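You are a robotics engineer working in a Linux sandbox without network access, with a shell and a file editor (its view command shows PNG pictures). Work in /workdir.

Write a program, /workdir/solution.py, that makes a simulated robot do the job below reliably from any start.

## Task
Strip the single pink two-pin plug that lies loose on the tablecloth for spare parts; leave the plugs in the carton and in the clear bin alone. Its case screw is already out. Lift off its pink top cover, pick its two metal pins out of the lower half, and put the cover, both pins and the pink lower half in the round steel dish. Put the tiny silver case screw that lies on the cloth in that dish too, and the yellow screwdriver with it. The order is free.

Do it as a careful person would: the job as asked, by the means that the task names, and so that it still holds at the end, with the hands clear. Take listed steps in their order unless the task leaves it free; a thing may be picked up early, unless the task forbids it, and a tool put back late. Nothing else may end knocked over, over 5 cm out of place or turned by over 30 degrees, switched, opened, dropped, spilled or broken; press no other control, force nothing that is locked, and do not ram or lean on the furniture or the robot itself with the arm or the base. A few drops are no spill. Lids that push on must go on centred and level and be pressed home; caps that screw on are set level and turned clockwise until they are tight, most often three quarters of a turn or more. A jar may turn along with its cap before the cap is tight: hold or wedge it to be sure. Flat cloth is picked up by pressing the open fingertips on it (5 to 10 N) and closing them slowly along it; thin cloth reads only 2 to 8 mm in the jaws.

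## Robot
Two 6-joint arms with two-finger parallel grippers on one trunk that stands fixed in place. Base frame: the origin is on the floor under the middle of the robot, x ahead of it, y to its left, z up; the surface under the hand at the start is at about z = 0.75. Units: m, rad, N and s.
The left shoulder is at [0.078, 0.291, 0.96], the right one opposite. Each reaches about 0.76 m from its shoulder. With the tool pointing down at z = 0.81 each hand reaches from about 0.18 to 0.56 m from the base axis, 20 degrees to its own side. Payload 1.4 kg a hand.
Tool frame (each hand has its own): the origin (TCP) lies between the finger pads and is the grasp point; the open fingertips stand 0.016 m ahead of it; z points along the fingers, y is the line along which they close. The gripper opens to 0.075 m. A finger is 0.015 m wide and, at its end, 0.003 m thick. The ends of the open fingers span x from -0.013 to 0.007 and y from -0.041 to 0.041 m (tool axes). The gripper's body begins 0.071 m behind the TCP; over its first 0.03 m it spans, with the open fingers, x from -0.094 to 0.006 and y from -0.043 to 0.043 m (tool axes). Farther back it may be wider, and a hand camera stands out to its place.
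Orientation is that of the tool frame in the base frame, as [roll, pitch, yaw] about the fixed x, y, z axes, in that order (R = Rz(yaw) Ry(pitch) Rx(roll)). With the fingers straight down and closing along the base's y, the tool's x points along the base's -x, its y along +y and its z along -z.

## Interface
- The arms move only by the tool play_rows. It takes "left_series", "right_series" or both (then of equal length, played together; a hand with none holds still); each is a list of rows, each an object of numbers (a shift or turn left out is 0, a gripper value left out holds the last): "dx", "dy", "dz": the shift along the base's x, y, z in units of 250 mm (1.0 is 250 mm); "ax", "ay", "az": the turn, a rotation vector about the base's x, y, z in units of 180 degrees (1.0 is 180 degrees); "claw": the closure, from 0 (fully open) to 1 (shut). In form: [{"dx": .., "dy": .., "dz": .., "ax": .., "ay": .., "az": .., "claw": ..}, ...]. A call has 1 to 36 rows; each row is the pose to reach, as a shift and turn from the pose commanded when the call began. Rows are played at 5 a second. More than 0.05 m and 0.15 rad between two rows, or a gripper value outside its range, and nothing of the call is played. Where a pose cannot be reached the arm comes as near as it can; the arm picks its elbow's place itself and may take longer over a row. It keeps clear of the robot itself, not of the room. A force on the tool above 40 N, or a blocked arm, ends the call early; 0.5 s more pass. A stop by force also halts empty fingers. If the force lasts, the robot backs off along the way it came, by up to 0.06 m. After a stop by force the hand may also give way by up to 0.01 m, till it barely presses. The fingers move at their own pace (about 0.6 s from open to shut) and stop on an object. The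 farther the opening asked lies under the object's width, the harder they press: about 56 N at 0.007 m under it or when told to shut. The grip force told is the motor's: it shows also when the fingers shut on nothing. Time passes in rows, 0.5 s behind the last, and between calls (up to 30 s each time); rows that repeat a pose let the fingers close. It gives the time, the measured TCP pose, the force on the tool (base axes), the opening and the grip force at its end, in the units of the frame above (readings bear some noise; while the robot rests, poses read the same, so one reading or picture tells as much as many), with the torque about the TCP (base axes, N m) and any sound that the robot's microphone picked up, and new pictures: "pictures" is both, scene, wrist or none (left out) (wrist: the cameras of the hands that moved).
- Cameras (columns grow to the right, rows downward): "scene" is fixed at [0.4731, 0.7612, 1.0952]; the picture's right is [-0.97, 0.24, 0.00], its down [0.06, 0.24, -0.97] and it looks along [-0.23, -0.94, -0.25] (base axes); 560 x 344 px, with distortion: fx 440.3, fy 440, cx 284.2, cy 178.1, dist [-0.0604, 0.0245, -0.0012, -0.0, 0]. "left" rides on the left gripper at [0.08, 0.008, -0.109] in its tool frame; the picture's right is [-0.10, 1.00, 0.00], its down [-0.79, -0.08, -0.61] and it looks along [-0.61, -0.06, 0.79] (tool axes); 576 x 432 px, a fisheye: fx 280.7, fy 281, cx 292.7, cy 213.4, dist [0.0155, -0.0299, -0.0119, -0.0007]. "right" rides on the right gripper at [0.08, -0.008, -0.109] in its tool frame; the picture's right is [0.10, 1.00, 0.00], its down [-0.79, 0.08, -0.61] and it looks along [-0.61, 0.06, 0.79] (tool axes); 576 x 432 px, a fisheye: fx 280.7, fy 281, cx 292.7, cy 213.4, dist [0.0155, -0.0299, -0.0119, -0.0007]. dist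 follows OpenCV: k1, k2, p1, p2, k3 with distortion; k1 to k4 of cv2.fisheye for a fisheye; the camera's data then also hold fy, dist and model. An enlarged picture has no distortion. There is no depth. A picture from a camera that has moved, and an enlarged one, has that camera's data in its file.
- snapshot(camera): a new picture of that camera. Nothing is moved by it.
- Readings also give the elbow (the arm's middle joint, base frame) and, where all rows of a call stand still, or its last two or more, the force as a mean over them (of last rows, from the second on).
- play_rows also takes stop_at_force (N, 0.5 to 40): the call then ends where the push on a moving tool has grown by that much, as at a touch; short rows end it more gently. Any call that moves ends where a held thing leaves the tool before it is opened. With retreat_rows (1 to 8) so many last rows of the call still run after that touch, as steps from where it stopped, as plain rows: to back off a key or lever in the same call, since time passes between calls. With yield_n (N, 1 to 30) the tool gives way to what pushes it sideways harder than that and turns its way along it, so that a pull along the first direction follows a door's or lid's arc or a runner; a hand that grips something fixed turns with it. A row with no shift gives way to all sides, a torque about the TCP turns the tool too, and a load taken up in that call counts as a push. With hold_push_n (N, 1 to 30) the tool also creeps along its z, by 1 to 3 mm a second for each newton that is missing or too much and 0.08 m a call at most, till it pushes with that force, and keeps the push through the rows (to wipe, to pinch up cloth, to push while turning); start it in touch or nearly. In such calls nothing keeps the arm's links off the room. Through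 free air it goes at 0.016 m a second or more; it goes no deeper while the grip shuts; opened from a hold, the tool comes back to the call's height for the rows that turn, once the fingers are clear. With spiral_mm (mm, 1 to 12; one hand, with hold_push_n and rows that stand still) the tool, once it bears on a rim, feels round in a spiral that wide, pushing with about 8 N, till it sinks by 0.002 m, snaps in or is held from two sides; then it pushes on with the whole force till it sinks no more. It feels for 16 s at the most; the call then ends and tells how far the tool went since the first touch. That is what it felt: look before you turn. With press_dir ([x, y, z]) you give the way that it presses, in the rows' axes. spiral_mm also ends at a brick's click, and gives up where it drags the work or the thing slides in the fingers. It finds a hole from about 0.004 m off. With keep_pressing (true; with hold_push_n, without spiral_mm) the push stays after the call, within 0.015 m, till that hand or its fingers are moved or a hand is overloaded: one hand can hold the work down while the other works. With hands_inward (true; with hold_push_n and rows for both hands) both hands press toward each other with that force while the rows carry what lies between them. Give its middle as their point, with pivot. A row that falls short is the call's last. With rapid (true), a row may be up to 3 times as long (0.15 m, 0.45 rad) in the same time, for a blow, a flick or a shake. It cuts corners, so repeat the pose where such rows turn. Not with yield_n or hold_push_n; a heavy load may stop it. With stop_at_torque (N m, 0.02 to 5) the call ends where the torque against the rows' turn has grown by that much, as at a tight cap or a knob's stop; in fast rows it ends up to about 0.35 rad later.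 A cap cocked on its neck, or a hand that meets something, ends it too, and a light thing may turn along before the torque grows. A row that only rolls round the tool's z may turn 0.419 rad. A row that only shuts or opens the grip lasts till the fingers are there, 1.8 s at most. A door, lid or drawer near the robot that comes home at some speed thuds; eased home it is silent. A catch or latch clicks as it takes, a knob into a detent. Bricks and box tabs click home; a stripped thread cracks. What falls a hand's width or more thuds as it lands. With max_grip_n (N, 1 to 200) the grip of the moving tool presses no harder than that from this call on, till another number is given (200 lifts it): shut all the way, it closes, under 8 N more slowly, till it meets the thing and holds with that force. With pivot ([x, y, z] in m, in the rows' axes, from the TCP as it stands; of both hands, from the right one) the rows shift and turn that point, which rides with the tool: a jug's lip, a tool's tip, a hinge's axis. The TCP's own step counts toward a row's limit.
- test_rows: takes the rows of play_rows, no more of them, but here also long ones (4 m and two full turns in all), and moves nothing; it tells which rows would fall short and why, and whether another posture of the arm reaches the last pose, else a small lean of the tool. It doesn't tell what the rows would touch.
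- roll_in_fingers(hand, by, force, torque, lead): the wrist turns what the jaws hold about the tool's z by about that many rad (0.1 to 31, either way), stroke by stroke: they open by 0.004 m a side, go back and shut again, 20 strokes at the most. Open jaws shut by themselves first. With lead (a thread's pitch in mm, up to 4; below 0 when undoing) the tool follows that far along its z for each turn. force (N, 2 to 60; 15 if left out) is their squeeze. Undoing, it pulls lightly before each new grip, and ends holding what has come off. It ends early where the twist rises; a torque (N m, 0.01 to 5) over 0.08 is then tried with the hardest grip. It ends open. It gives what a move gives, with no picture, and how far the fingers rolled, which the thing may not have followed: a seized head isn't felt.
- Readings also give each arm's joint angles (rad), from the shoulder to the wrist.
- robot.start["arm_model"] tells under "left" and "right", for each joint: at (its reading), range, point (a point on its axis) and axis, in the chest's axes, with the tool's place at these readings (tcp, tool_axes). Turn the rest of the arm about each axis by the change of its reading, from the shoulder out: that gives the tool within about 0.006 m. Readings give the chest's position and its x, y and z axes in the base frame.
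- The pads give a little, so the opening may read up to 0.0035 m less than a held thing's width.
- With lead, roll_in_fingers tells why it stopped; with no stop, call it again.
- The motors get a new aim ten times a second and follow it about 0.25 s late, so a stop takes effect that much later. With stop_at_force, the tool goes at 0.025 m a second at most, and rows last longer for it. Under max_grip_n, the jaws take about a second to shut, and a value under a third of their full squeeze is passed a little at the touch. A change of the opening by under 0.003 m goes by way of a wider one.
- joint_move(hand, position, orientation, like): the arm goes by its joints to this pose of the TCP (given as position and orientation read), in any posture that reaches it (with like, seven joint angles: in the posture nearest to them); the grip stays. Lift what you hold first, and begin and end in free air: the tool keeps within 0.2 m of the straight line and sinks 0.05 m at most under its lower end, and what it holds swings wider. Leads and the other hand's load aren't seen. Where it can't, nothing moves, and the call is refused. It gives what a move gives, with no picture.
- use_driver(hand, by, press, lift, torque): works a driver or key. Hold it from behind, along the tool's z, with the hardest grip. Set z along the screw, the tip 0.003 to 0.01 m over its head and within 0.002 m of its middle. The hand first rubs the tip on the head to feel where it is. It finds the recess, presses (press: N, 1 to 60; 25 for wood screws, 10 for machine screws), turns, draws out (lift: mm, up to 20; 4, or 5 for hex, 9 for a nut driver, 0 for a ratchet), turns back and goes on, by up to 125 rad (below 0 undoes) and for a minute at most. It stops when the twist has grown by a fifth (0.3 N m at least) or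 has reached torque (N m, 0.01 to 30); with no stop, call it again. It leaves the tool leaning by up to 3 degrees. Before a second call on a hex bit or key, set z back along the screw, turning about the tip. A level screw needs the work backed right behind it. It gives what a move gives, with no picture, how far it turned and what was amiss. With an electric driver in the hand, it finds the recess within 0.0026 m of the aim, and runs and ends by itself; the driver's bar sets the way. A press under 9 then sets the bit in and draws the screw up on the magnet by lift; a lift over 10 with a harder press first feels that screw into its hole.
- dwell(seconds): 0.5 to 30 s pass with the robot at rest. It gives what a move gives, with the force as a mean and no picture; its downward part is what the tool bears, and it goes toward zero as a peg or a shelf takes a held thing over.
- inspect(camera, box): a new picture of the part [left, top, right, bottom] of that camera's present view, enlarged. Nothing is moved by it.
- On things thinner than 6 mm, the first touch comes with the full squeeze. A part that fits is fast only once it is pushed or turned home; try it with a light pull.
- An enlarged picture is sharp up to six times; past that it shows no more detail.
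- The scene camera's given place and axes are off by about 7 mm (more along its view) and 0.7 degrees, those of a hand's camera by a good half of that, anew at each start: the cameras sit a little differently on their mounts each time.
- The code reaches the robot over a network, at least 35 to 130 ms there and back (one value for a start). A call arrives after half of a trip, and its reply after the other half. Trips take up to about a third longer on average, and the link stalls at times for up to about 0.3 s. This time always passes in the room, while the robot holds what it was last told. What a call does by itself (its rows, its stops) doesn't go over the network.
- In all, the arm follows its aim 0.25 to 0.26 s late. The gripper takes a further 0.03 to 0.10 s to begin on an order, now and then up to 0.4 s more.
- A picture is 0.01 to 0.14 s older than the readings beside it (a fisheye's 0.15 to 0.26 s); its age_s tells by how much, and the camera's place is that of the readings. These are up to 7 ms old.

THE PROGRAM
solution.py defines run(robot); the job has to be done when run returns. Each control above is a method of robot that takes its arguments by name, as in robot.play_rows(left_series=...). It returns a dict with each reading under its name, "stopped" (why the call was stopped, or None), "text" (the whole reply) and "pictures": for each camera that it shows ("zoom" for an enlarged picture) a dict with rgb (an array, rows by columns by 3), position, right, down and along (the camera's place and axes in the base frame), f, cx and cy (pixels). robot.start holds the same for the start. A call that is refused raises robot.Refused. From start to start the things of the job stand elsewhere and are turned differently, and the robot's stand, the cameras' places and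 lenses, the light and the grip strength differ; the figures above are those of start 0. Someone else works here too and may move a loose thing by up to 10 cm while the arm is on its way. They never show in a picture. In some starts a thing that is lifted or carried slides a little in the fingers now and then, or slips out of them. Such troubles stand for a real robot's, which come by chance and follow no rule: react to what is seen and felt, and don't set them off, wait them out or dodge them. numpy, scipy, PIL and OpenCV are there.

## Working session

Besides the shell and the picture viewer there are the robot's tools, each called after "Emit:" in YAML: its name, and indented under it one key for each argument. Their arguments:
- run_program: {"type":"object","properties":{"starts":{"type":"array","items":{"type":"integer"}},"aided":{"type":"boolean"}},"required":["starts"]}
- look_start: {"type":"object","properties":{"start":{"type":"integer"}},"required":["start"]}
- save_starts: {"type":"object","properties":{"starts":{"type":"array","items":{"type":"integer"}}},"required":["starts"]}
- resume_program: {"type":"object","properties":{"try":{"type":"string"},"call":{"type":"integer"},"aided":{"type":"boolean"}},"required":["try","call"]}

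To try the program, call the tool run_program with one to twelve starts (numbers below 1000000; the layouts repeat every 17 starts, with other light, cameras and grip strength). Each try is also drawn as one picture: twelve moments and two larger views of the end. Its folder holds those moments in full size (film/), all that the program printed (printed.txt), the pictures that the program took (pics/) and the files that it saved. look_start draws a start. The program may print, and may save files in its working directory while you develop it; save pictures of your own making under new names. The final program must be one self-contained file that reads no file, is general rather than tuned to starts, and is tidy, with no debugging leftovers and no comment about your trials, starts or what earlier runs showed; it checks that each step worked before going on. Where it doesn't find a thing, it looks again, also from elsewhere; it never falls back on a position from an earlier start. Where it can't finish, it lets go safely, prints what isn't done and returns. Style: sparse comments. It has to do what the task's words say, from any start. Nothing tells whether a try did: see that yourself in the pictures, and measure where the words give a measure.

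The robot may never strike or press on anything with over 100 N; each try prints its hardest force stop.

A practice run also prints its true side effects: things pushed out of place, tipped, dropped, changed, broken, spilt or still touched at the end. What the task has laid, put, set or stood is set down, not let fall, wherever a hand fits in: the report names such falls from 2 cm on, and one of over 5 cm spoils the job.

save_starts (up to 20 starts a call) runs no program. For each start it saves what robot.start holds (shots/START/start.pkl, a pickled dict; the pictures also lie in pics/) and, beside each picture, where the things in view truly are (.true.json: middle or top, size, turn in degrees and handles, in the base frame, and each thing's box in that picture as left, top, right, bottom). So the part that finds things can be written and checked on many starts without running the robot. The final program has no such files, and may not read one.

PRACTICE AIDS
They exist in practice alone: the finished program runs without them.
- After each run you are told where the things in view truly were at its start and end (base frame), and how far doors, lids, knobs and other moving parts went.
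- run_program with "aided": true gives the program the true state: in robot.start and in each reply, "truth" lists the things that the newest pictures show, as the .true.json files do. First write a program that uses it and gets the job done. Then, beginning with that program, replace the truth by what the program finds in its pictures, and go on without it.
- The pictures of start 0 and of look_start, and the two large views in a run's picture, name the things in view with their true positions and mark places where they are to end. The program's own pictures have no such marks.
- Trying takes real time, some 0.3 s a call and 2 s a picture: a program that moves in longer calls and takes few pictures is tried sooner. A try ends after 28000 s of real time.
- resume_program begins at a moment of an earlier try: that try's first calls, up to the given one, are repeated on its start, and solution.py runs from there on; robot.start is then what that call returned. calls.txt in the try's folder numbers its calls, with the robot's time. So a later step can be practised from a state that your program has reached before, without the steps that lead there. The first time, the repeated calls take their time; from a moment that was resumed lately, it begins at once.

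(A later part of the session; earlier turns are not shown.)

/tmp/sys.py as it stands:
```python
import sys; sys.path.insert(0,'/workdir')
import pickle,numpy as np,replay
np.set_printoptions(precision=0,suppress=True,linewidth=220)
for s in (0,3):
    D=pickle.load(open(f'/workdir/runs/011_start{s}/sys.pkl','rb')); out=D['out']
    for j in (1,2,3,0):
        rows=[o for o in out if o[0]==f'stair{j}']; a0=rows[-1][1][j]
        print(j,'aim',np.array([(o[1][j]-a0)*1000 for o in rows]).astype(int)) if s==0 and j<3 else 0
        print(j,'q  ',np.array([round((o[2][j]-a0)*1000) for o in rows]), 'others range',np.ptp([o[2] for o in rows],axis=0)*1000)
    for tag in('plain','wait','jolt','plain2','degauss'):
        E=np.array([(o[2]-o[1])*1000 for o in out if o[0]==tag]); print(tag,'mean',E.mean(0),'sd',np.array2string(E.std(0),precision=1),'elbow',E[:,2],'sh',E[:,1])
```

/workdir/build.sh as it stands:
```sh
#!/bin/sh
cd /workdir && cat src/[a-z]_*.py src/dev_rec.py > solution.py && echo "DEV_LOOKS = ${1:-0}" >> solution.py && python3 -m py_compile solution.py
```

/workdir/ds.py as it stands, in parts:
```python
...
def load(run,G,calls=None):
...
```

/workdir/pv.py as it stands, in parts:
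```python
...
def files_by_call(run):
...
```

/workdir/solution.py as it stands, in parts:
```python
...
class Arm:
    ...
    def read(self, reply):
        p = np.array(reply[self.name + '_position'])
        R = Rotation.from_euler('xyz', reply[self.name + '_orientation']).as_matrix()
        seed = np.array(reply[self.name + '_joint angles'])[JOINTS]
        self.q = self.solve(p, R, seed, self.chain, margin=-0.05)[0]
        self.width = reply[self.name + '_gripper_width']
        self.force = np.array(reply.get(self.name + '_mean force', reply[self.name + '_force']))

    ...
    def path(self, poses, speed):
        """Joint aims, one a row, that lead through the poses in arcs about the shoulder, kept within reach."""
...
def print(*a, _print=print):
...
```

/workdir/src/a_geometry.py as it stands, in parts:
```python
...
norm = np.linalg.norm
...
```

```bash
cd /workdir; cat ds.py; cat pv.py; cat moves.py; ls runs/019_start128 runs/019_start128/pics | head -30
```

```text
"""Offline data set: views of a recorded run with their truth."""
import pickle, glob, os, cv2, numpy as np
from replay import source, tile, save
from pv import files_by_call
np.set_printoptions(precision=3,suppress=True,linewidth=200,legacy='1.25')
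LOG=[]
def code(verbose=False):
    G={'debug':(lambda *a:print('   ',*a)) if verbose else (lambda *a:LOG.append(a))}; exec(source(),G); return G
def load(run,G,calls=None):
    run=run if os.path.isdir(run) else glob.glob(f'runs/*{run}')[-1]
    d=pickle.load(open(run+'/log.pkl','rb')); F=files_by_call(run); views=[]
    for k,x in enumerate(d['views']):
        v=G['View'].__new__(G['View']); v.__dict__.update(x); v.cache={}
        c=v.call
        if v.dist is not None and not any(f.endswith(f'_{v.arm}.png') for f in F.get(c,[])): 
            c=0 if k<2 else max(i for i in F if i<=c and any(f.endswith(f'_{v.arm}.png') for f in F[i]))
        if calls is not None and c not in calls: continue
        cam=v.arm if v.dist is not None else 'zoom'
        v.file=[f for f in F[c] if f.endswith(f'_{cam}.png')][0]
        v.rgb=cv2.imread(v.file)[:,:,::-1].copy(); v.clear=cv2.imdecode(v.clear,0); v.call=c; v.k=k
        v.truth=d['log'][c][2].get('truth') or []; v.args=d['log'][c][1]
        views.append(v)
    return d,views
RUNS=sorted(glob.glob('runs/015_*')+glob.glob('runs/016_*'),key=lambda r:int(r.split('start')[1]))
SCREWS={}
def truths(d):
    T={}
    for _,_,r in d['log']:
        for t in r.get('truth') or []:
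            if 'centre' in t: T[t['name'],tuple(np.round(t['centre'],2))]=t
    return list(T.values())
def similarity(a,b):
    a=np.array(a)[:,0]+1j*np.array(a)[:,1]; b=np.array(b)[:,0]+1j*np.array(b)[:,1]
    k,c=np.linalg.lstsq(np.c_[a,np.ones(len(a))],b,rcond=None)[0]
    def f(p):
        z=k*(p[0]+1j*p[1])+c; return np.array([z.real,z.imag,p[2]])
    return f,np.abs(k*a+c-b),k,c
def mapped(run,d):
    k,c=pickle.load(open('/workdir/sim.pkl','rb'))[run]; out=[]
    for t in truths(d):
        z=k*(t['centre'][0]+1j*t['centre'][1])+c
        out.append(dict(t,p=np.array([z.real,z.imag,t['centre'][2]])))
    return out
def angle(v,p): return np.degrees(np.arctan2(np.linalg.norm((p-v.t)[:2]),v.t[2]-p[2]))
def crop(v,p,half_m,size=150):
    u=v.project(p); s=size/2/(half_m*v.per_metre(p))
    M=np.array([[s,0,size/2-s*u[0]],[0,s,size/2-s*u[1]]]); return cv2.warpAffine(v.rgb,M,(size,size),flags=cv2.INTER_CUBIC)
def truth_at(run,d,call):
    """Job things' latest known true places at this call, in the map frame."""
    k,c=pickle.load(open('/workdir/sim.pkl','rb'))[run]; now={}
    order=list(range(call,-1,-1))+list(range(call+1,len(d['log'])))
    out=[]
    for i in order:
        for t in d['log'][i][2].get('truth') or []:
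            n=t['name']
            if n in('plug cover','plug pin','case screw','yellow screwdriver','steel parts dish'):
                same=[o for o in out if o['name']==n]
                if len(same)<(2 if n=='plug pin' else 1) and all(np.linalg.norm(np.subtract(o['centre'],t['centre']))>0.01 for o in same):
                    z=k*(t['centre'][0]+1j*t['centre'][1])+c
                    out.append(dict(t,p=np.array([z.real,z.imag,t['centre'][2]]),yaw=np.radians(t['yaw'])+np.angle(k)))
        if len(out)==6: break
    return out
def true_things(G,T):
    Th,h=G['Thing'],G['heading']; out=[]
    for t in T:
        y=np.float64(t['yaw'])
        if t['name']=='plug cover': out.append(Th('plug',t['p'],y+np.pi/2))
        if t['name']=='yellow screwdriver': out.append(Th('screwdriver',t['p']-0.038*h(y),y))
        if t['name']=='plug pin': out.append(Th('pin',t['p']-0.0105*h(y+np.pi/2),y+np.pi/2))
        if t['name']=='case screw': out.append(Th('upright screw',t['p'],0.0))
    return out
def hide_big(G,v,T,things):
    v.hide(G['dish_points'](np.r_[[t for t in T if 'dish' in t['name']][0]['p'][:2],0.75]))
    for t in things:
        if t.kind in('shell','screwdriver'):
            for b in t.boxes(0.003): v.hide(b)
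def obj(cls,d):
    o=cls.__new__(cls); o.__dict__.update(d); o.cache={}; return o
def small_set(G):
    return [(r,t,m,obj(G['View'],v),[obj(G['Thing'],x) for x in th]) for r,t,m,v,th in pickle.load(open('/tmp/small.pkl','rb'))]
#!/usr/bin/env python3
"""pv.py RUN COLS CELL call call-call ... : montage of the pictures taken at these calls -> /tmp/pv.png"""
import sys, pickle, glob, os, cv2, numpy as np
def files_by_call(run):
    log=pickle.load(open(run+'/log.pkl','rb')); log=log['log'] if isinstance(log,dict) else log
    files=sorted(os.path.basename(f) for f in glob.glob(run+'/pics/*.png'))
    nums=sorted({f[:-4].split('_')[0] for f in files},key=int); k=0; out={}
    need=sum(1 for l in log if l[2]['pictures'])
    k=len(nums)-need
    for c,(name,args,r) in enumerate(log):
        if r['pictures']:
            out[c]=[f'{run}/pics/{nums[k]}_{cam}.png' for cam in r['pictures']]; k+=1
    return out
if __name__=='__main__':
    run,cols,cell=sys.argv[1],int(sys.argv[2]),int(sys.argv[3])
    if not os.path.isdir(run): run='runs/'+run
    F=files_by_call(run); sel=[]
    for a in sys.argv[4:]:
        lo,hi=(map(int,a.split('-')) if '-' in a else (int(a),int(a)))
        sel+=[(c,f) for c in range(lo,hi+1) for f in F.get(c,[])]
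    ims=[]
    for c,f in sel:
        im=cv2.imread(f); s=cell/max(im.shape[:2]); im=cv2.resize(im,None,fx=s,fy=s,interpolation=cv2.INTER_AREA if s<1 else cv2.INTER_CUBIC)
        cv2.putText(im,f'c{c}',(3,14),0,0.5,(0,255,0),1); ims.append(im)
    rows=[ims[i:i+cols] for i in range(0,len(ims),cols)]
    M=np.zeros((sum(max(i.shape[0] for i in r) for r in rows),cols*cell,3),np.uint8); y=0
    for r in rows:
        for j,i in enumerate(r): M[y:y+i.shape[0],j*cell:j*cell+i.shape[1]]=i
        y+=max(i.shape[0] for i in r)
    cv2.imwrite('/tmp/pv.png',M); print([c for c,_ in sel])
#!/usr/bin/env python3
"""moves.py RUN: calls at which the true places of the job's things changed (aided runs)"""
import sys,pickle,numpy as np,glob,os
run=sys.argv[1]; run=run if os.path.isdir(run) else glob.glob(f'runs/*{run}')[-1]
log=pickle.load(open(run+'/log.pkl','rb'))['log']; last={}
names=sys.argv[2:] or ['steel parts dish']
for c,(n,a,r) in enumerate(log):
    for t in r.get('truth') or []:
        if t['name'] in names and 'centre' in t:
            p=np.array(t['centre']); k=t['name']
            if k in last and np.linalg.norm(p-last[k][1])>0.0025: print(k,'between calls',last[k][0],c,last[k][1],'->',p,t.get('yaw'),t.get('tilt'))
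            last[k]=(c,p)
runs/019_start128:
calls.txt
debug.txt
film
film.png
log.pkl
pics
printed.txt
solution.py

runs/019_start128/pics:
000_left.json
000_left.png
000_right.json
000_right.png
000_scene.json
000_scene.png
002_left.json
002_left.png
003_zoom.json
003_zoom.png
004_zoom.json
004_zoom.png
005_right.json
005_right.png
006_zoom.json
006_zoom.png
007_zoom.json
007_zoom.png
011_left.json
```

```bash
cd /workdir; cat > rp.py <<'EOF'
#!/usr/bin/env python3
"""rp.py RUN [prof]: feeds a recorded run's replies to the current solution.py (cpu and memory check)"""
import sys,os,pickle,glob,cv2,numpy as np,resource,time
from pv import files_by_call
run=sys.argv[1]; run=os.path.abspath(run if os.path.isdir(run) else glob.glob(f'runs/*{run}')[-1])
log=pickle.load(open(run+'/log.pkl','rb'))['log']; F=files_by_call(run)
class Done(BaseException): pass
class R:
    class Refused(Exception): pass
    def __init__(s): s.k=0; s.start=s.reply(0); s.peak=0
    def reply(s,k):
        r=dict(log[k][2]); r['pictures']={c:dict(p,rgb=cv2.imread(f)[:,:,::-1].copy()) for (c,p),f in zip(r['pictures'].items(),F.get(k,[]))}
        return r
    def __getattr__(s,name):
        def call(**a):
            s.k+=1
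            m=resource.getrusage(0).ru_maxrss//1024
            if m>s.peak+15: print('call',s.k,'peak MB',m); s.peak=m
            if s.k>=len(log) or log[s.k][0]!=name: print('diverged at',s.k,name,len(log)); raise Done
            return s.reply(s.k)
        return call
G={'__name__':'solution'}; exec(compile(open('solution.py').read(),'/workdir/solution.py','exec'),G)
os.makedirs('/tmp/rp',exist_ok=True); os.chdir('/tmp/rp')
def go():
    try: G['run'](R())
    except Done: pass
if len(sys.argv)>2:
    import cProfile,pstats
    cProfile.run('go()','/tmp/rp/prof'); pstats.Stats('/tmp/rp/prof').sort_stats('cumtime').print_stats('solution.py',32)
else: go()
print('cpu',time.process_time())
EOF
./build.sh; python3 rp.py 019_start128 prof 2>&1 | cut -c1-150
```

```text
call 1 peak MB 101
call 5 peak MB 152
call 32 peak MB 327
call 39 peak MB 394
call 65 peak MB 425
call 100 peak MB 451
call 207 peak MB 473
[c261] stored ['screw', 'pin', 'pin', 'shell', 'shell', 'screwdriver']
Tue Dec 22 00:21:32 2026    /tmp/rp/prof

         7084034 function calls (7082890 primitive calls) in 159.676 seconds

   Ordered by: cumulative time
   List reduced from 666 to 188 due to restriction <'solution.py'>
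   List reduced from 188 to 32 due to restriction <32>

   ncalls  tottime  percall  cumtime  percall filename:lineno(function)
        1    0.001    0.001  159.629  159.629 /workdir/solution.py:1643(run)
        1    0.000    0.000  159.536  159.536 /workdir/solution.py:1576(do)
        2    0.000    0.000   81.843   40.922 /workdir/solution.py:1566(attempt)
        1    0.000    0.000   81.600   81.600 /workdir/solution.py:1544(get_bearings)
        4    0.001    0.000   77.693   19.423 /workdir/solution.py:1529(put_away)
       81    0.158    0.002   42.942    0.530 /workdir/solution.py:85(best_of)
        6    0.004    0.001   42.508    7.085 /workdir/solution.py:1364(approach)
        1    0.004    0.004   38.136   38.136 /workdir/solution.py:981(survey)
        1    0.032    0.032   33.113   33.113 /workdir/solution.py:999(calibrate)
      634    0.106    0.000   31.641    0.050 /workdir/solution.py:313(reach)
     1072    1.835    0.002   31.245    0.029 /workdir/solution.py:294(solve)
     8228    1.302    0.000   28.339    0.003 /workdir/solution.py:268(modelled_camera)
        6    0.000    0.000   26.878    4.480 /workdir/solution.py:1487(deliver)
       52    0.009    0.000   25.841    0.497 /workdir/solution.py:1081(posture_cost)
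       19    0.000    0.000   25.510    1.343 /workdir/solution.py:1265(follow_dish)
       19    0.013    0.001   25.509    1.343 /workdir/solution.py:700(find_dish)
      795    0.766    0.001   25.395    0.032 /workdir/solution.py:702(score)
       12    0.163    0.014   23.670    1.972 /workdir/solution.py:1107(plan_grip)
     5783    8.606    0.001   23.410    0.004 /workdir/solution.py:138(project)
       27    0.006    0.000   22.432    0.831 /workdir/solution.py:954(look)
     4143    0.586    0.000   21.911    0.005 /workdir/solution.py:278(tip)
     4206    0.175    0.000   21.422    0.005 /workdir/solution.py:274(camera)
    19355   13.995    0.001   20.681    0.001 /workdir/solution.py:250(chain)
       43    0.003    0.000   20.380    0.474 /workdir/solution.py:1282(large_guesses)
     8228    2.781    0.000   17.192    0.002 /workdir/solution.py:261(gravity)
     6929   13.777    0.002   15.823    0.002 /workdir/solution.py:121(pixels)
        4    0.486    0.121   15.022    3.756 /workdir/solution.py:565(adjust_bundle)
       60    0.002    0.000   14.737    0.246 /workdir/solution.py:713(fit_lines)
       32    0.003    0.000   14.635    0.457 /workdir/solution.py:731(fit_shapes)
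     1895    2.224    0.001   14.519    0.008 /workdir/solution.py:715(score)
     5063    6.304    0.001   14.488    0.003 /workdir/solution.py:189(edge_match)
       21    0.189    0.009   14.419    0.687 /workdir/solution.py:741(find_shells)


cpu 169.18392806
```

Emit:
run_program:
  starts: [129,131,132,133,134,135,139]
  aided: true

```text
start 129: the program ran to its end; ended at 430 s after 254 calls; force stops 0; side effects: none; picture: runs/020_start129/film.png
truly, at the start (base frame, m): plug cover middle [0.488, -0.05, 0.762], turned -90.0 degrees; parts dish top [0.388, -0.222, 0.764], turned -56.0 degrees; plug pin middle [0.439, -0.045, 0.754], turned -160.0 degrees; plug pin middle [0.376, -0.062, 0.754], turned -129.0 degrees; upper-row plug middle [0.488, -0.05, 0.754], turned -90.0 degrees; yellow screwdriver middle [0.583, 0.181, 0.759], turned -4.0 degrees; steel parts dish middle [0.388, -0.222, 0.771], turned -56.0 degrees
truly, at the end (base frame, m): plug cover middle [0.417, -0.22, 0.768], turned -148.0 degrees; parts dish top [0.388, -0.222, 0.764], turned -56.0 degrees; plug pin middle [0.353, -0.219, 0.768], turned 64.0 degrees; plug pin middle [0.395, -0.188, 0.768], turned -61.0 degrees; upper-row plug middle [0.364, -0.247, 0.768], turned -131.0 degrees; case screw middle [0.386, -0.233, 0.766], turned -1.0 degrees; yellow screwdriver middle [0.396, -0.226, 0.783], turned -38.0 degrees; terminal screw middle [0.362, -0.224, 0.772], turned to 0.0 degrees (shut 720.0, open 0.0); steel parts dish middle [0.388, -0.222, 0.771], turned -56.0 degrees; terminal screw middle [0.386, -0.192, 0.772], turned to 0.0 degrees (shut 720.0, open 0.0)
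truly, parts that move: terminal screw turns from 720 (shut) to 0 (open) degrees: 0 at the start, 0 to 0 on the way, 0 at the end; wide carton flap turns from 0 (shut) to 120 (open) degrees: 214 at the start, 214 to 214 on the way, 214 at the end; carton lock tab turns from 0 (shut) to 120 (open) degrees: 165 at the start, 165 to 165 on the way, 165 at the end; terminal screw turns from 720 (shut) to 0 (open) degrees: 0 at the start, 0 to 0 on the way, 0 at the end; terminal screw turns from 720 (shut) to 0 (open) degrees: 0 at the start, 0 to 0 on the way, 0 at the end; previous channel key slides from 0 (shut) to 1 (open) mm: -0 at the start, -0 to -0 on the way, -0 at the end; next channel key slides from 0 (shut) to 1 (open) mm: -0 at the start, -0 to -0 on the way, -0 at the end; volume down key slides from 0 (shut) to 1 (open) mm: -0 at the start, -0 to -0 on the way, -0 at the end
[c254] stored ['screw', 'pin', 'pin', 'shell', 'shell', 'screwdriver']

start 131: the program ran to its end; ended at 469 s after 284 calls; force stops 0; side effects: none; picture: runs/020_start131/film.png
truly, at the start (base frame, m): plug cover middle [0.494, 0.05, 0.762], turned -90.0 degrees; parts dish top [0.428, -0.091, 0.764], turned 1.0 degrees; plug pin middle [0.563, 0.091, 0.754], turned -121.0 degrees; plug pin middle [0.401, 0.1, 0.754], turned 4.0 degrees; upper-row plug middle [0.494, 0.05, 0.754], turned -90.0 degrees; yellow screwdriver middle [0.568, 0.201, 0.759], turned -129.0 degrees; steel parts dish middle [0.428, -0.091, 0.771], turned 1.0 degrees
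truly, at the end (base frame, m): plug cover middle [0.458, -0.082, 0.768], turned -138.0 degrees; parts dish top [0.428, -0.091, 0.764], turned 1.0 degrees; plug pin middle [0.396, -0.087, 0.768], turned -163.0 degrees; plug pin middle [0.429, -0.057, 0.768], turned -62.0 degrees; upper-row plug middle [0.416, -0.121, 0.768], turned -139.0 degrees; case screw middle [0.434, -0.1, 0.766], turned 49.0 degrees; yellow screwdriver middle [0.421, -0.093, 0.786], turned -147.0 degrees; terminal screw middle [0.393, -0.077, 0.772], turned to 0.0 degrees (shut 720.0, open 0.0); steel parts dish middle [0.428, -0.091, 0.771], turned 1.0 degrees; terminal screw middle [0.42, -0.062, 0.772], turned to 0.0 degrees (shut 720.0, open 0.0)
truly, parts that move: terminal screw turns from 720 (shut) to 0 (open) degrees: 0 at the start, 0 to 0 on the way, 0 at the end; terminal screw turns from 720 (shut) to 0 (open) degrees: 0 at the start, 0 to 0 on the way, 0 at the end; carton lock tab turns from 0 (shut) to 120 (open) degrees: 165 at the start, 165 to 165 on the way, 165 at the end; wide carton flap turns from 0 (shut) to 120 (open) degrees: 214 at the start, 214 to 214 on the way, 214 at the end; terminal screw turns from 720 (shut) to 0 (open) degrees: 0 at the start, 0 to 0 on the way, 0 at the end; previous channel key slides from 0 (shut) to 1 (open) mm: -0 at the start, -0 to -0 on the way, -0 at the end; next channel key slides from 0 (shut) to 1 (open) mm: -0 at the start, -0 to -0 on the way, -0 at the end; volume down key slides from 0 (shut) to 1 (open) mm: -0 at the start, -0 to -0 on the way, -0 at the end
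[c284] stored ['screw', 'pin', 'pin', 'shell', 'shell', 'screwdriver']

start 132: the program ran to its end; ended at 437 s after 249 calls; force stops 0; side effects: none; picture: runs/020_start132/film.png
truly, at the start (base frame, m): plug cover middle [0.417, 0.0, 0.762], turned -90.0 degrees; parts dish top [0.425, -0.127, 0.764], turned 96.0 degrees; plug pin middle [0.327, 0.084, 0.754], turned 112.0 degrees; plug pin middle [0.314, -0.036, 0.754], turned 161.0 degrees; upper-row plug middle [0.417, 0.0, 0.754], turned -90.0 degrees; yellow screwdriver middle [0.462, 0.105, 0.759], turned 145.0 degrees; steel parts dish middle [0.425, -0.127, 0.771], turned 96.0 degrees
truly, at the end (base frame, m): plug cover middle [0.413, -0.163, 0.768], turned -118.0 degrees; parts dish top [0.425, -0.127, 0.764], turned 96.0 degrees; plug pin middle [0.423, -0.094, 0.768], turned 99.0 degrees; plug pin middle [0.388, -0.122, 0.768], turned 131.0 degrees; upper-row plug middle [0.457, -0.119, 0.768], turned 37.0 degrees; case screw middle [0.424, -0.128, 0.771], turned -39.0 degrees; yellow screwdriver middle [0.429, -0.106, 0.784], turned 40.0 degrees; terminal screw middle [0.395, -0.115, 0.772], turned to -0.0 degrees (shut 720.0, open 0.0); steel parts dish middle [0.425, -0.127, 0.771], turned 96.0 degrees; terminal screw middle [0.433, -0.092, 0.772], turned to 0.0 degrees (shut 720.0, open 0.0)
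truly, parts that move: terminal screw turns from 720 (shut) to 0 (open) degrees: 0 at the start, 0 to 0 on the way, 0 at the end; terminal screw turns from 720 (shut) to 0 (open) degrees: 0 at the start, 0 to 0 on the way, 0 at the end; carton lock tab turns from 0 (shut) to 120 (open) degrees: 165 at the start, 165 to 165 on the way, 165 at the end; wide carton flap turns from 0 (shut) to 120 (open) degrees: 214 at the start, 214 to 214 on the way, 214 at the end; previous channel key slides from 0 (shut) to 1 (open) mm: -0 at the start, -0 to -0 on the way, -0 at the end; next channel key slides from 0 (shut) to 1 (open) mm: -0 at the start, -0 to -0 on the way, -0 at the end; volume down key slides from 0 (shut) to 1 (open) mm: -0 at the start, -0 to -0 on the way, -0 at the end; volume up key slides from 0 (shut) to 1 (open) mm: -0 at the start, -0 to -0 on the way, -0 at the end
[c249] stored ['screw', 'pin', 'pin', 'shell', 'shell', 'screwdriver']

start 133: the program ran to its end; ended at 437 s after 261 calls; force stops 0; side effects: none; picture: runs/020_start133/film.png
truly, at the start (base frame, m): plug cover middle [0.409, 0.0, 0.762], turned -90.0 degrees; parts dish top [0.425, -0.273, 0.764], turned 91.0 degrees; plug pin middle [0.484, 0.005, 0.754], turned 139.0 degrees; plug pin middle [0.302, -0.095, 0.754], turned -174.0 degrees; upper-row plug middle [0.409, 0.0, 0.754], turned -90.0 degrees; yellow screwdriver middle [0.359, 0.202, 0.759], turned -123.0 degrees; steel parts dish middle [0.425, -0.273, 0.771], turned 91.0 degrees
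truly, at the end (base frame, m): plug cover middle [0.439, -0.244, 0.768], turned -89.0 degrees; parts dish top [0.425, -0.273, 0.764], turned 91.0 degrees; plug pin middle [0.396, -0.254, 0.768], turned 108.0 degrees; plug pin middle [0.398, -0.297, 0.768], turned 70.0 degrees; upper-row plug middle [0.438, -0.304, 0.768], turned -91.0 degrees; case screw middle [0.418, -0.267, 0.766], turned 52.0 degrees; yellow screwdriver middle [0.417, -0.273, 0.783], turned 168.0 degrees; terminal screw middle [0.408, -0.3, 0.772], turned to 0.0 degrees (shut 720.0, open 0.0); terminal screw middle [0.405, -0.251, 0.772], turned to 0.0 degrees (shut 720.0, open 0.0); steel parts dish middle [0.425, -0.273, 0.771], turned 91.0 degrees
truly, parts that move: terminal screw turns from 720 (shut) to 0 (open) degrees: 0 at the start, 0 to 0 on the way, 0 at the end; wide carton flap turns from 0 (shut) to 120 (open) degrees: 214 at the start, 214 to 214 on the way, 214 at the end; previous channel key slides from 0 (shut) to 1 (open) mm: -0 at the start, -0 to -0 on the way, -0 at the end; next channel key slides from 0 (shut) to 1 (open) mm: -0 at the start, -0 to -0 on the way, -0 at the end; volume down key slides from 0 (shut) to 1 (open) mm: -0 at the start, -0 to -0 on the way, -0 at the end; volume up key slides from 0 (shut) to 1 (open) mm: -0 at the start, -0 to -0 on the way, -0 at the end; carton lock tab turns from 0 (shut) to 120 (open) degrees: 165 at the start, 165 to 165 on the way, 165 at the end; narrow carton flap turns from 0 (shut) to 120 (open) degrees: 103 at the start, 103 to 103 on the way, 103 at the end
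[c261] stored ['screw', 'pin', 'pin', 'shell', 'shell', 'screwdriver']

start 134: the program ran to its end; ended at 455 s after 279 calls; force stops 0; side effects: none; picture: runs/020_start134/film.png
truly, at the start (base frame, m): plug cover middle [0.449, -0.04, 0.762], turned -90.0 degrees; parts dish top [0.418, -0.382, 0.764], turned -22.0 degrees; plug pin middle [0.384, 0.072, 0.754], turned 127.0 degrees; plug pin middle [0.453, -0.082, 0.754], turned 91.0 degrees; upper-row plug middle [0.449, -0.04, 0.754], turned -90.0 degrees; yellow screwdriver middle [0.446, 0.121, 0.759], turned 83.0 degrees; steel parts dish middle [0.418, -0.382, 0.771], turned -22.0 degrees
truly, at the end (base frame, m): plug cover middle [0.424, -0.414, 0.768], turned -105.0 degrees; parts dish top [0.418, -0.382, 0.764], turned -22.0 degrees; plug pin middle [0.4, -0.352, 0.768], turned 59.0 degrees; plug pin middle [0.386, -0.398, 0.768], turned 56.0 degrees; upper-row plug middle [0.439, -0.357, 0.768], turned -105.0 degrees; case screw middle [0.434, -0.385, 0.766], turned -124.0 degrees; yellow screwdriver middle [0.425, -0.395, 0.784], turned -41.0 degrees; terminal screw middle [0.395, -0.403, 0.772], turned to 0.0 degrees (shut 720.0, open 0.0); terminal screw middle [0.409, -0.358, 0.772], turned to 0.1 degrees (shut 720.0, open 0.0); steel parts dish middle [0.418, -0.382, 0.771], turned -22.0 degrees; remote control middle [0.579, 0.47, 0.761], turned -92.0 degrees
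truly, parts that move: terminal screw turns from 720 (shut) to 0 (open) degrees: 0 at the start, 0 to 0.1 on the way, 0.1 at the end; wide carton flap turns from 0 (shut) to 120 (open) degrees: 214 at the start, 214 to 214 on the way, 214 at the end; previous channel key slides from 0 (shut) to 1 (open) mm: -0 at the start, -0 to -0 on the way, -0 at the end; volume down key slides from 0 (shut) to 1 (open) mm: -0 at the start, -0 to -0 on the way, -0 at the end; volume up key slides from 0 (shut) to 1 (open) mm: -0 at the start, -0 to -0 on the way, -0 at the end; carton lock tab turns from 0 (shut) to 120 (open) degrees: 165 at the start, 165 to 165 on the way, 165 at the end; terminal screw turns from 720 (shut) to 0 (open) degrees: 0 at the start, 0 to 0 on the way, 0 at the end; terminal screw turns from 720 (shut) to 0 (open) degrees: 0 at the start, 0 to 0 on the way, 0 at the end
[c279] stored ['screw', 'pin', 'pin', 'shell', 'shell', 'screwdriver']

start 135: the program ran to its end; ended at 422 s after 247 calls; force stops 0; side effects: none; picture: runs/020_start135/film.png
truly, at the start (base frame, m): plug cover middle [0.316, 0.05, 0.762], turned -90.0 degrees; parts dish top [0.464, -0.121, 0.764], turned -135.0 degrees; plug pin middle [0.263, -0.08, 0.754], turned -123.0 degrees; plug pin middle [0.314, -0.017, 0.754], turned 166.0 degrees; upper-row plug middle [0.316, 0.05, 0.754], turned -90.0 degrees; yellow screwdriver middle [0.428, 0.225, 0.759], turned -120.0 degrees; steel parts dish middle [0.464, -0.121, 0.771], turned -135.0 degrees
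truly, at the end (base frame, m): plug cover middle [0.494, -0.112, 0.768], turned -138.0 degrees; parts dish top [0.464, -0.121, 0.764], turned -135.0 degrees; plug pin middle [0.462, -0.085, 0.768], turned -60.0 degrees; plug pin middle [0.429, -0.118, 0.768], turned 142.0 degrees; upper-row plug middle [0.447, -0.149, 0.768], turned -109.0 degrees; case screw middle [0.464, -0.119, 0.771], turned 90.0 degrees; yellow screwdriver middle [0.444, -0.126, 0.784], turned -130.0 degrees; remote control middle [0.579, 0.52, 0.761], turned -92.0 degrees; terminal screw middle [0.435, -0.11, 0.772], turned to 0.0 degrees (shut 720.0, open 0.0); steel parts dish middle [0.464, -0.121, 0.771], turned -135.0 degrees; terminal screw middle [0.453, -0.09, 0.772], turned to 0.0 degrees (shut 720.0, open 0.0); hex nut middle [0.314, 0.046, 0.751], turned -90.0 degrees
truly, parts that move: previous channel key slides from 0 (shut) to 1 (open) mm: -0 at the start, -0 to -0 on the way, -0 at the end; next channel key slides from 0 (shut) to 1 (open) mm: -0 at the start, -0 to -0 on the way, -0 at the end; terminal screw turns from 720 (shut) to 0 (open) degrees: 0 at the start, 0 to 0 on the way, 0 at the end; carton lock tab turns from 0 (shut) to 120 (open) degrees: 165 at the start, 165 to 165 on the way, 165 at the end; wide carton flap turns from 0 (shut) to 120 (open) degrees: 214 at the start, 214 to 214 on the way, 214 at the end; narrow carton flap turns from 0 (shut) to 120 (open) degrees: 103 at the start, 103 to 103 on the way, 103 at the end; red wire root turns from -90 (shut) to 90 (open) degrees: -0 at the start, -0 to -0 on the way, -0 at the end; white wire root turns from -90 (shut) to 90 (open) degrees: 0 at the start, 0 to 0 on the way, 0 at the end
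[c247] stored ['screw', 'pin', 'pin', 'shell', 'shell', 'screwdriver']

start 139: the program ran to its end; ended at 471 s after 262 calls; force stops 0; side effects: none; picture: runs/020_start139/film.png
truly, at the start (base frame, m): plug cover middle [0.429, 0.0, 0.762], turned -90.0 degrees; parts dish top [0.381, -0.166, 0.764], turned -165.0 degrees; plug pin middle [0.501, -0.044, 0.754], turned -148.0 degrees; plug pin middle [0.473, 0.115, 0.754], turned 21.0 degrees; upper-row plug middle [0.429, 0.0, 0.754], turned -90.0 degrees; yellow screwdriver middle [0.366, 0.145, 0.759], turned 120.0 degrees; steel parts dish middle [0.381, -0.166, 0.771], turned -165.0 degrees
truly, at the end (base frame, m): plug cover middle [0.413, -0.157, 0.768], turned 28.0 degrees; parts dish top [0.381, -0.166, 0.764], turned -165.0 degrees; plug pin middle [0.382, -0.131, 0.768], turned -66.0 degrees; plug pin middle [0.345, -0.156, 0.768], turned 13.0 degrees; upper-row plug middle [0.364, -0.194, 0.768], turned -145.0 degrees; case screw middle [0.379, -0.168, 0.771], turned 89.0 degrees; yellow screwdriver middle [0.39, -0.161, 0.788], turned 40.0 degrees; terminal screw middle [0.348, -0.165, 0.772], turned to 0.1 degrees (shut 720.0, open 0.0); steel parts dish middle [0.381, -0.166, 0.771], turned -165.0 degrees; terminal screw middle [0.373, -0.135, 0.772], turned to 0.1 degrees (shut 720.0, open 0.0); remote control middle [0.629, 0.47, 0.761], turned -92.0 degrees
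truly, parts that move: terminal screw turns from 720 (shut) to 0 (open) degrees: 0 at the start, 0 to 0.1 on the way, 0.1 at the end; terminal screw turns from 720 (shut) to 0 (open) degrees: 0 at the start, 0 to 0 on the way, 0 at the end; terminal screw turns from 720 (shut) to 0 (open) degrees: 0 at the start, 0 to 0 on the way, 0 at the end; carton lock tab turns from 0 (shut) to 120 (open) degrees: 165 at the start, 165 to 165 on the way, 165 at the end; wide carton flap turns from 0 (shut) to 120 (open) degrees: 214 at the start, 214 to 214 on the way, 214 at the end; previous channel key slides from 0 (shut) to 1 (open) mm: -0 at the start, -0 to -0 on the way, -0 at the end; next channel key slides from 0 (shut) to 1 (open) mm: -0 at the start, -0 to -0 on the way, -0 at the end; volume down key slides from 0 (shut) to 1 (open) mm: -0 at the start, -0 to -0 on the way, -0 at the end
[c262] stored ['screw', 'pin', 'pin', 'shell', 'shell', 'screwdriver']
```

```bash
cd /workdir; cp solution.py /workdir/good_020.py; ls runs/020_start139/film; grep -h "PRINT\|STOPPED" runs/020_*/debug.txt | head; for s in 129 131 132 133 134 135 139; do echo $s; grep -h "closed\|lifted\|letting\|release plan" runs/020_start$s/debug.txt | awk '{$1="";$2="";print}' | grep "closed\|lifted\|letting" | awk '{printf "%s %s | ", substr($1,1,3), ($1=="letting")?$3:$2} END {print ""}'; done
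```

```text
00_0s.png
01_19s.png
02_72s.png
03_99s.png
04_121s.png
05_155s.png
06_188s.png
07_235s.png
08_285s.png
09_336s.png
10_421s.png
11_471s.png
[c254 p69] PRINT stored ['screw', 'pin', 'pin', 'shell', 'shell', 'screwdriver']
[c284 p80] PRINT stored ['screw', 'pin', 'pin', 'shell', 'shell', 'screwdriver']
[c249 p64] PRINT stored ['screw', 'pin', 'pin', 'shell', 'shell', 'screwdriver']
[c261 p68] PRINT stored ['screw', 'pin', 'pin', 'shell', 'shell', 'screwdriver']
[c279 p67] PRINT stored ['screw', 'pin', 'pin', 'shell', 'shell', 'screwdriver']
[c247 p69] PRINT stored ['screw', 'pin', 'pin', 'shell', 'shell', 'screwdriver']
[c262 p80] PRINT stored ['screw', 'pin', 'pin', 'shell', 'shell', 'screwdriver']
129
clo 4.5 | lif 4.5 | let 4.5 | clo 5.5 | lif 5.5 | let 5.5 | clo 5.3 | lif 5.3 | let 5.3 | clo 27.1 | lif 27.1 | let 27.1 | clo 26.6 | lif 26.6 | let 26.6 | clo 16.1 | lif 16.1 | let 16.1 | 
131
clo 4.1 | lif 4.1 | let 4.1 | clo 5.2 | lif 5.2 | let 5.2 | clo 5.2 | lif 5.2 | let 5.2 | clo 27.0 | lif 27.0 | let 27.0 | clo 27.3 | lif 27.3 | let 27.3 | clo 15.9 | lif 15.9 | let 15.9 | 
132
clo 4.2 | lif 4.2 | let 4.2 | clo 5.4 | lif 5.4 | let 5.4 | clo 5.5 | lif 5.5 | let 5.5 | clo 27.2 | lif 27.2 | let 27.2 | clo 27.0 | lif 27.0 | let 27.0 | clo 16.2 | lif 16.2 | let 16.2 | 
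133
clo 4.1 | lif 4.1 | let 4.1 | clo 5.3 | lif 5.3 | let 5.3 | clo 5.4 | lif 5.4 | let 5.4 | clo 27.0 | lif 27.0 | let 27.0 | clo 26.6 | lif 26.6 | let 26.6 | clo 16.2 | lif 16.2 | let 16.3 | 
134
clo 4.2 | lif 4.5 | let 4.5 | clo 5.3 | lif 5.3 | let 5.3 | clo 5.6 | lif 5.6 | let 5.5 | clo 27.1 | lif 27.1 | let 27.1 | clo 26.8 | lif 26.8 | let 26.8 | clo 16.2 | lif 16.2 | let 16.1 | 
135
clo 4.6 | lif 4.6 | let 4.6 | clo 5.5 | lif 5.5 | let 5.5 | clo 5.6 | lif 5.6 | let 5.6 | clo 27.0 | lif 27.0 | let 27.0 | clo 27.3 | lif 27.3 | let 27.3 | clo 16.3 | lif 16.3 | let 16.3 | 
139
clo 4.1 | lif 4.1 | let 4.1 | clo 5.3 | lif 5.3 | let 5.3 | clo 5.6 | lif 5.6 | let 5.6 | clo 27.1 | lif 27.1 | let 27.1 | clo 26.9 | lif 26.9 | let 26.9 | clo 15.9 | lif 15.9 | let 16.2 | 
```

View /workdir/runs/020_start139/film.png

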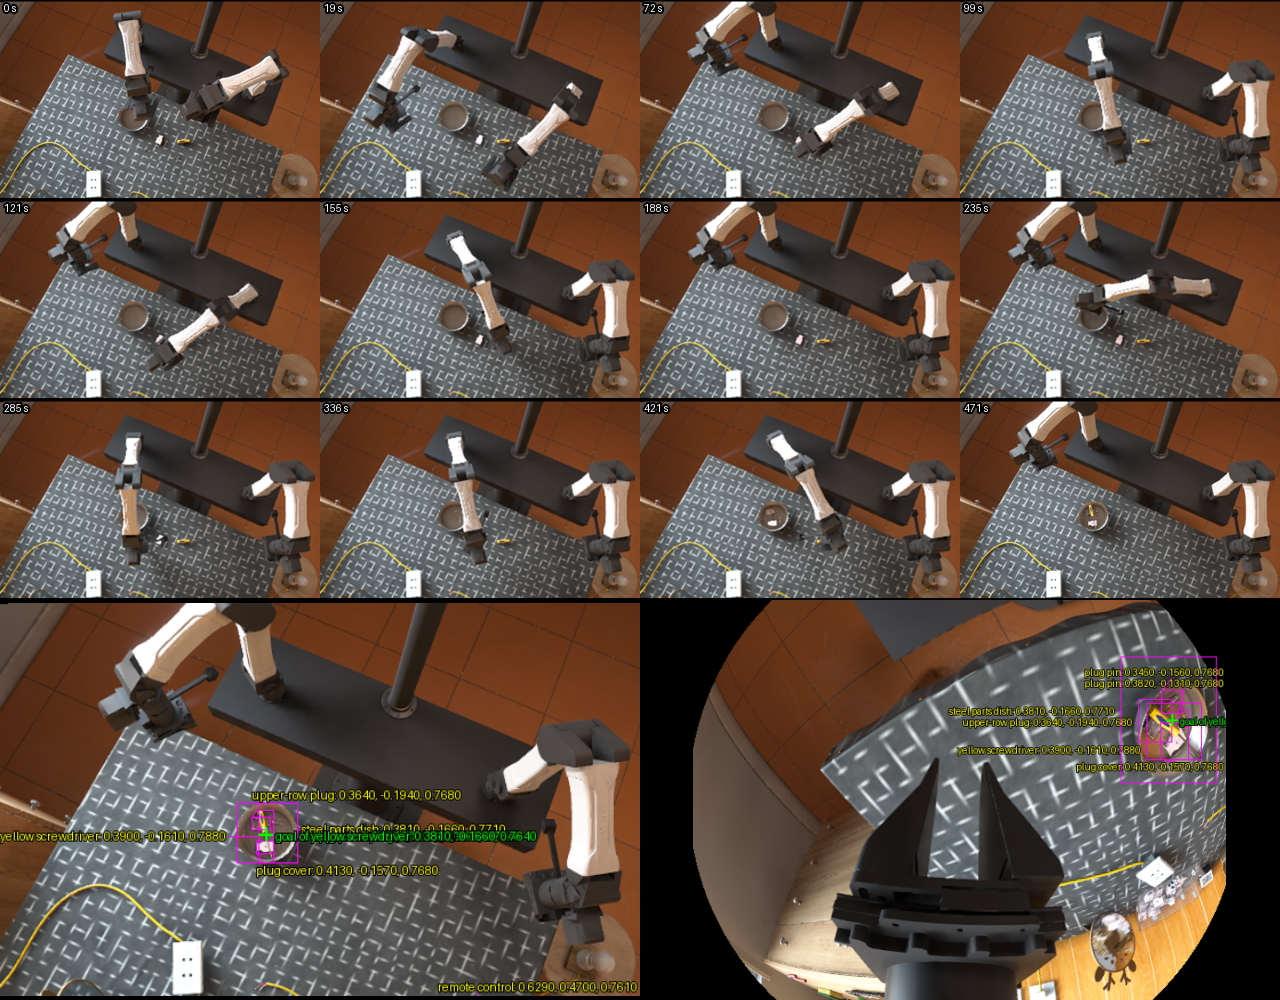

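```bash
cd /workdir; cat mont.py | head -20; fs=""; for s in 129 131 132 133 134 135 139; do fs="$fs $(ls runs/020_start$s/pics/*.png | grep -v zoom | grep -v scene | sort -t/ -k4 -n | tail -1)"; done; echo $fs; python3 mont.py /tmp/m.png 4 400 $fs
```

```text
import sys
from PIL import Image, ImageDraw
def mont(files, out, cols=3, cell=None):
    ims=[Image.open(f).convert('RGB') for f in files]
    if cell:
        ims=[im.resize((cell,int(im.size[1]*cell/im.size[0])), Image.LANCZOS) for im in ims]
    w=max(i.size[0] for i in ims); h=max(i.size[1] for i in ims)
    rows=(len(ims)+cols-1)//cols
    M=Image.new('RGB',(cols*w,rows*h))
    d=ImageDraw.Draw(M)
    for i,im in enumerate(ims):
        M.paste(im,((i%cols)*w,(i//cols)*h))
        d.text(((i%cols)*w+3,(i//cols)*h+3), '/'.join(files[i].split('/')[-3:]).replace('pics/',''), fill=(0,255,0))
    M.save(out)
if __name__=='__main__':
    mont(sys.argv[4:], sys.argv[1], int(sys.argv[2]), int(sys.argv[3]) or None)
runs/020_start129/pics/285_left.png runs/020_start131/pics/318_left.png runs/020_start132/pics/280_left.png runs/020_start133/pics/293_right.png runs/020_start134/pics/313_right.png runs/020_start135/pics/278_left.png runs/020_start139/pics/295_right.png
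```

View /tmp/m.png

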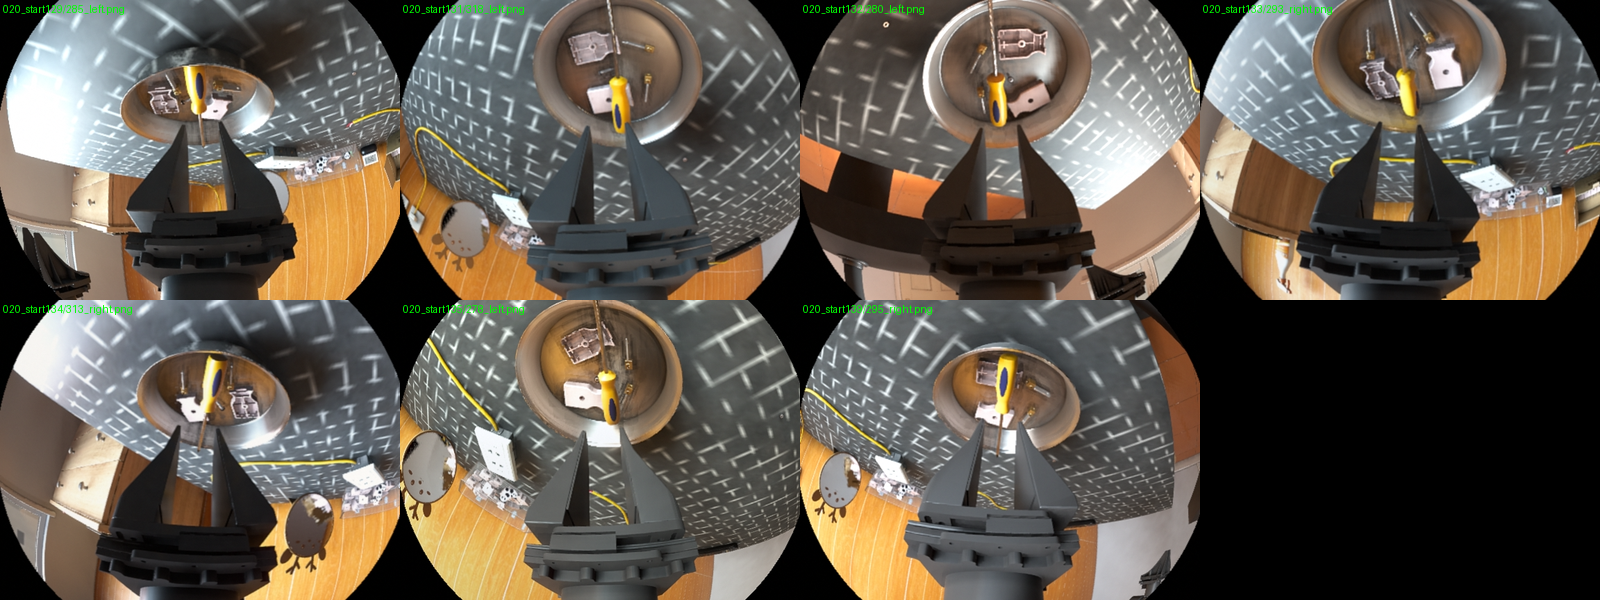

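```bash
cd /workdir; cat > events.py <<'EOF'
#!/usr/bin/env python3
"""events.py GLOB..: true moves of things between their first sighting and their first grip"""
import sys,pickle,numpy as np,glob,os
np.set_printoptions(precision=3,suppress=True)
for pat in sys.argv[1:]:
  for run in sorted(glob.glob(f'runs/{pat}')):
    if not os.path.exists(run+'/log.pkl'): continue
    log=pickle.load(open(run+'/log.pkl','rb')); log=log['log'] if isinstance(log,dict) else log
    seen={}; out=[]
    for c,(n,a,r) in enumerate(log):
        for t in r.get('truth') or []:
            if 'centre' not in t or t['name'] in('terminal screw','hex nut'): continue
            p=np.array(t['centre']); k=t['name']; L=seen.setdefault(k,[])
            if all(np.linalg.norm(p-q)>0.004 for q in L):
                dish=seen.get('steel parts dish',[np.zeros(3)])[-1]
                job=k in('plug cover','upper-row plug','plug pin','case screw','yellow screwdriver')
                if L and (not job or (p[2]<0.7635 and np.linalg.norm((p-dish)[:2])>0.07)) and not(k=='plug pin' and len(L)<2): out.append(f'c{c} {k} {L[-1]}->{p}')
                L.append(p)
    print(run, '; '.join(out)[:400])
EOF
python3 events.py '01[5-9]_*' '020_*'
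```

```text
Traceback (most recent call last):
  File "/workdir/events.py", line 15, in <module>
    dish=seen.get('steel parts dish',[np.zeros(3)])[-1]
         ~~~~~~~~~~~~~~~~~~~~~~~~~~~~~~~~~~~~~~~~~~^^^^
IndexError: list index out of range
```

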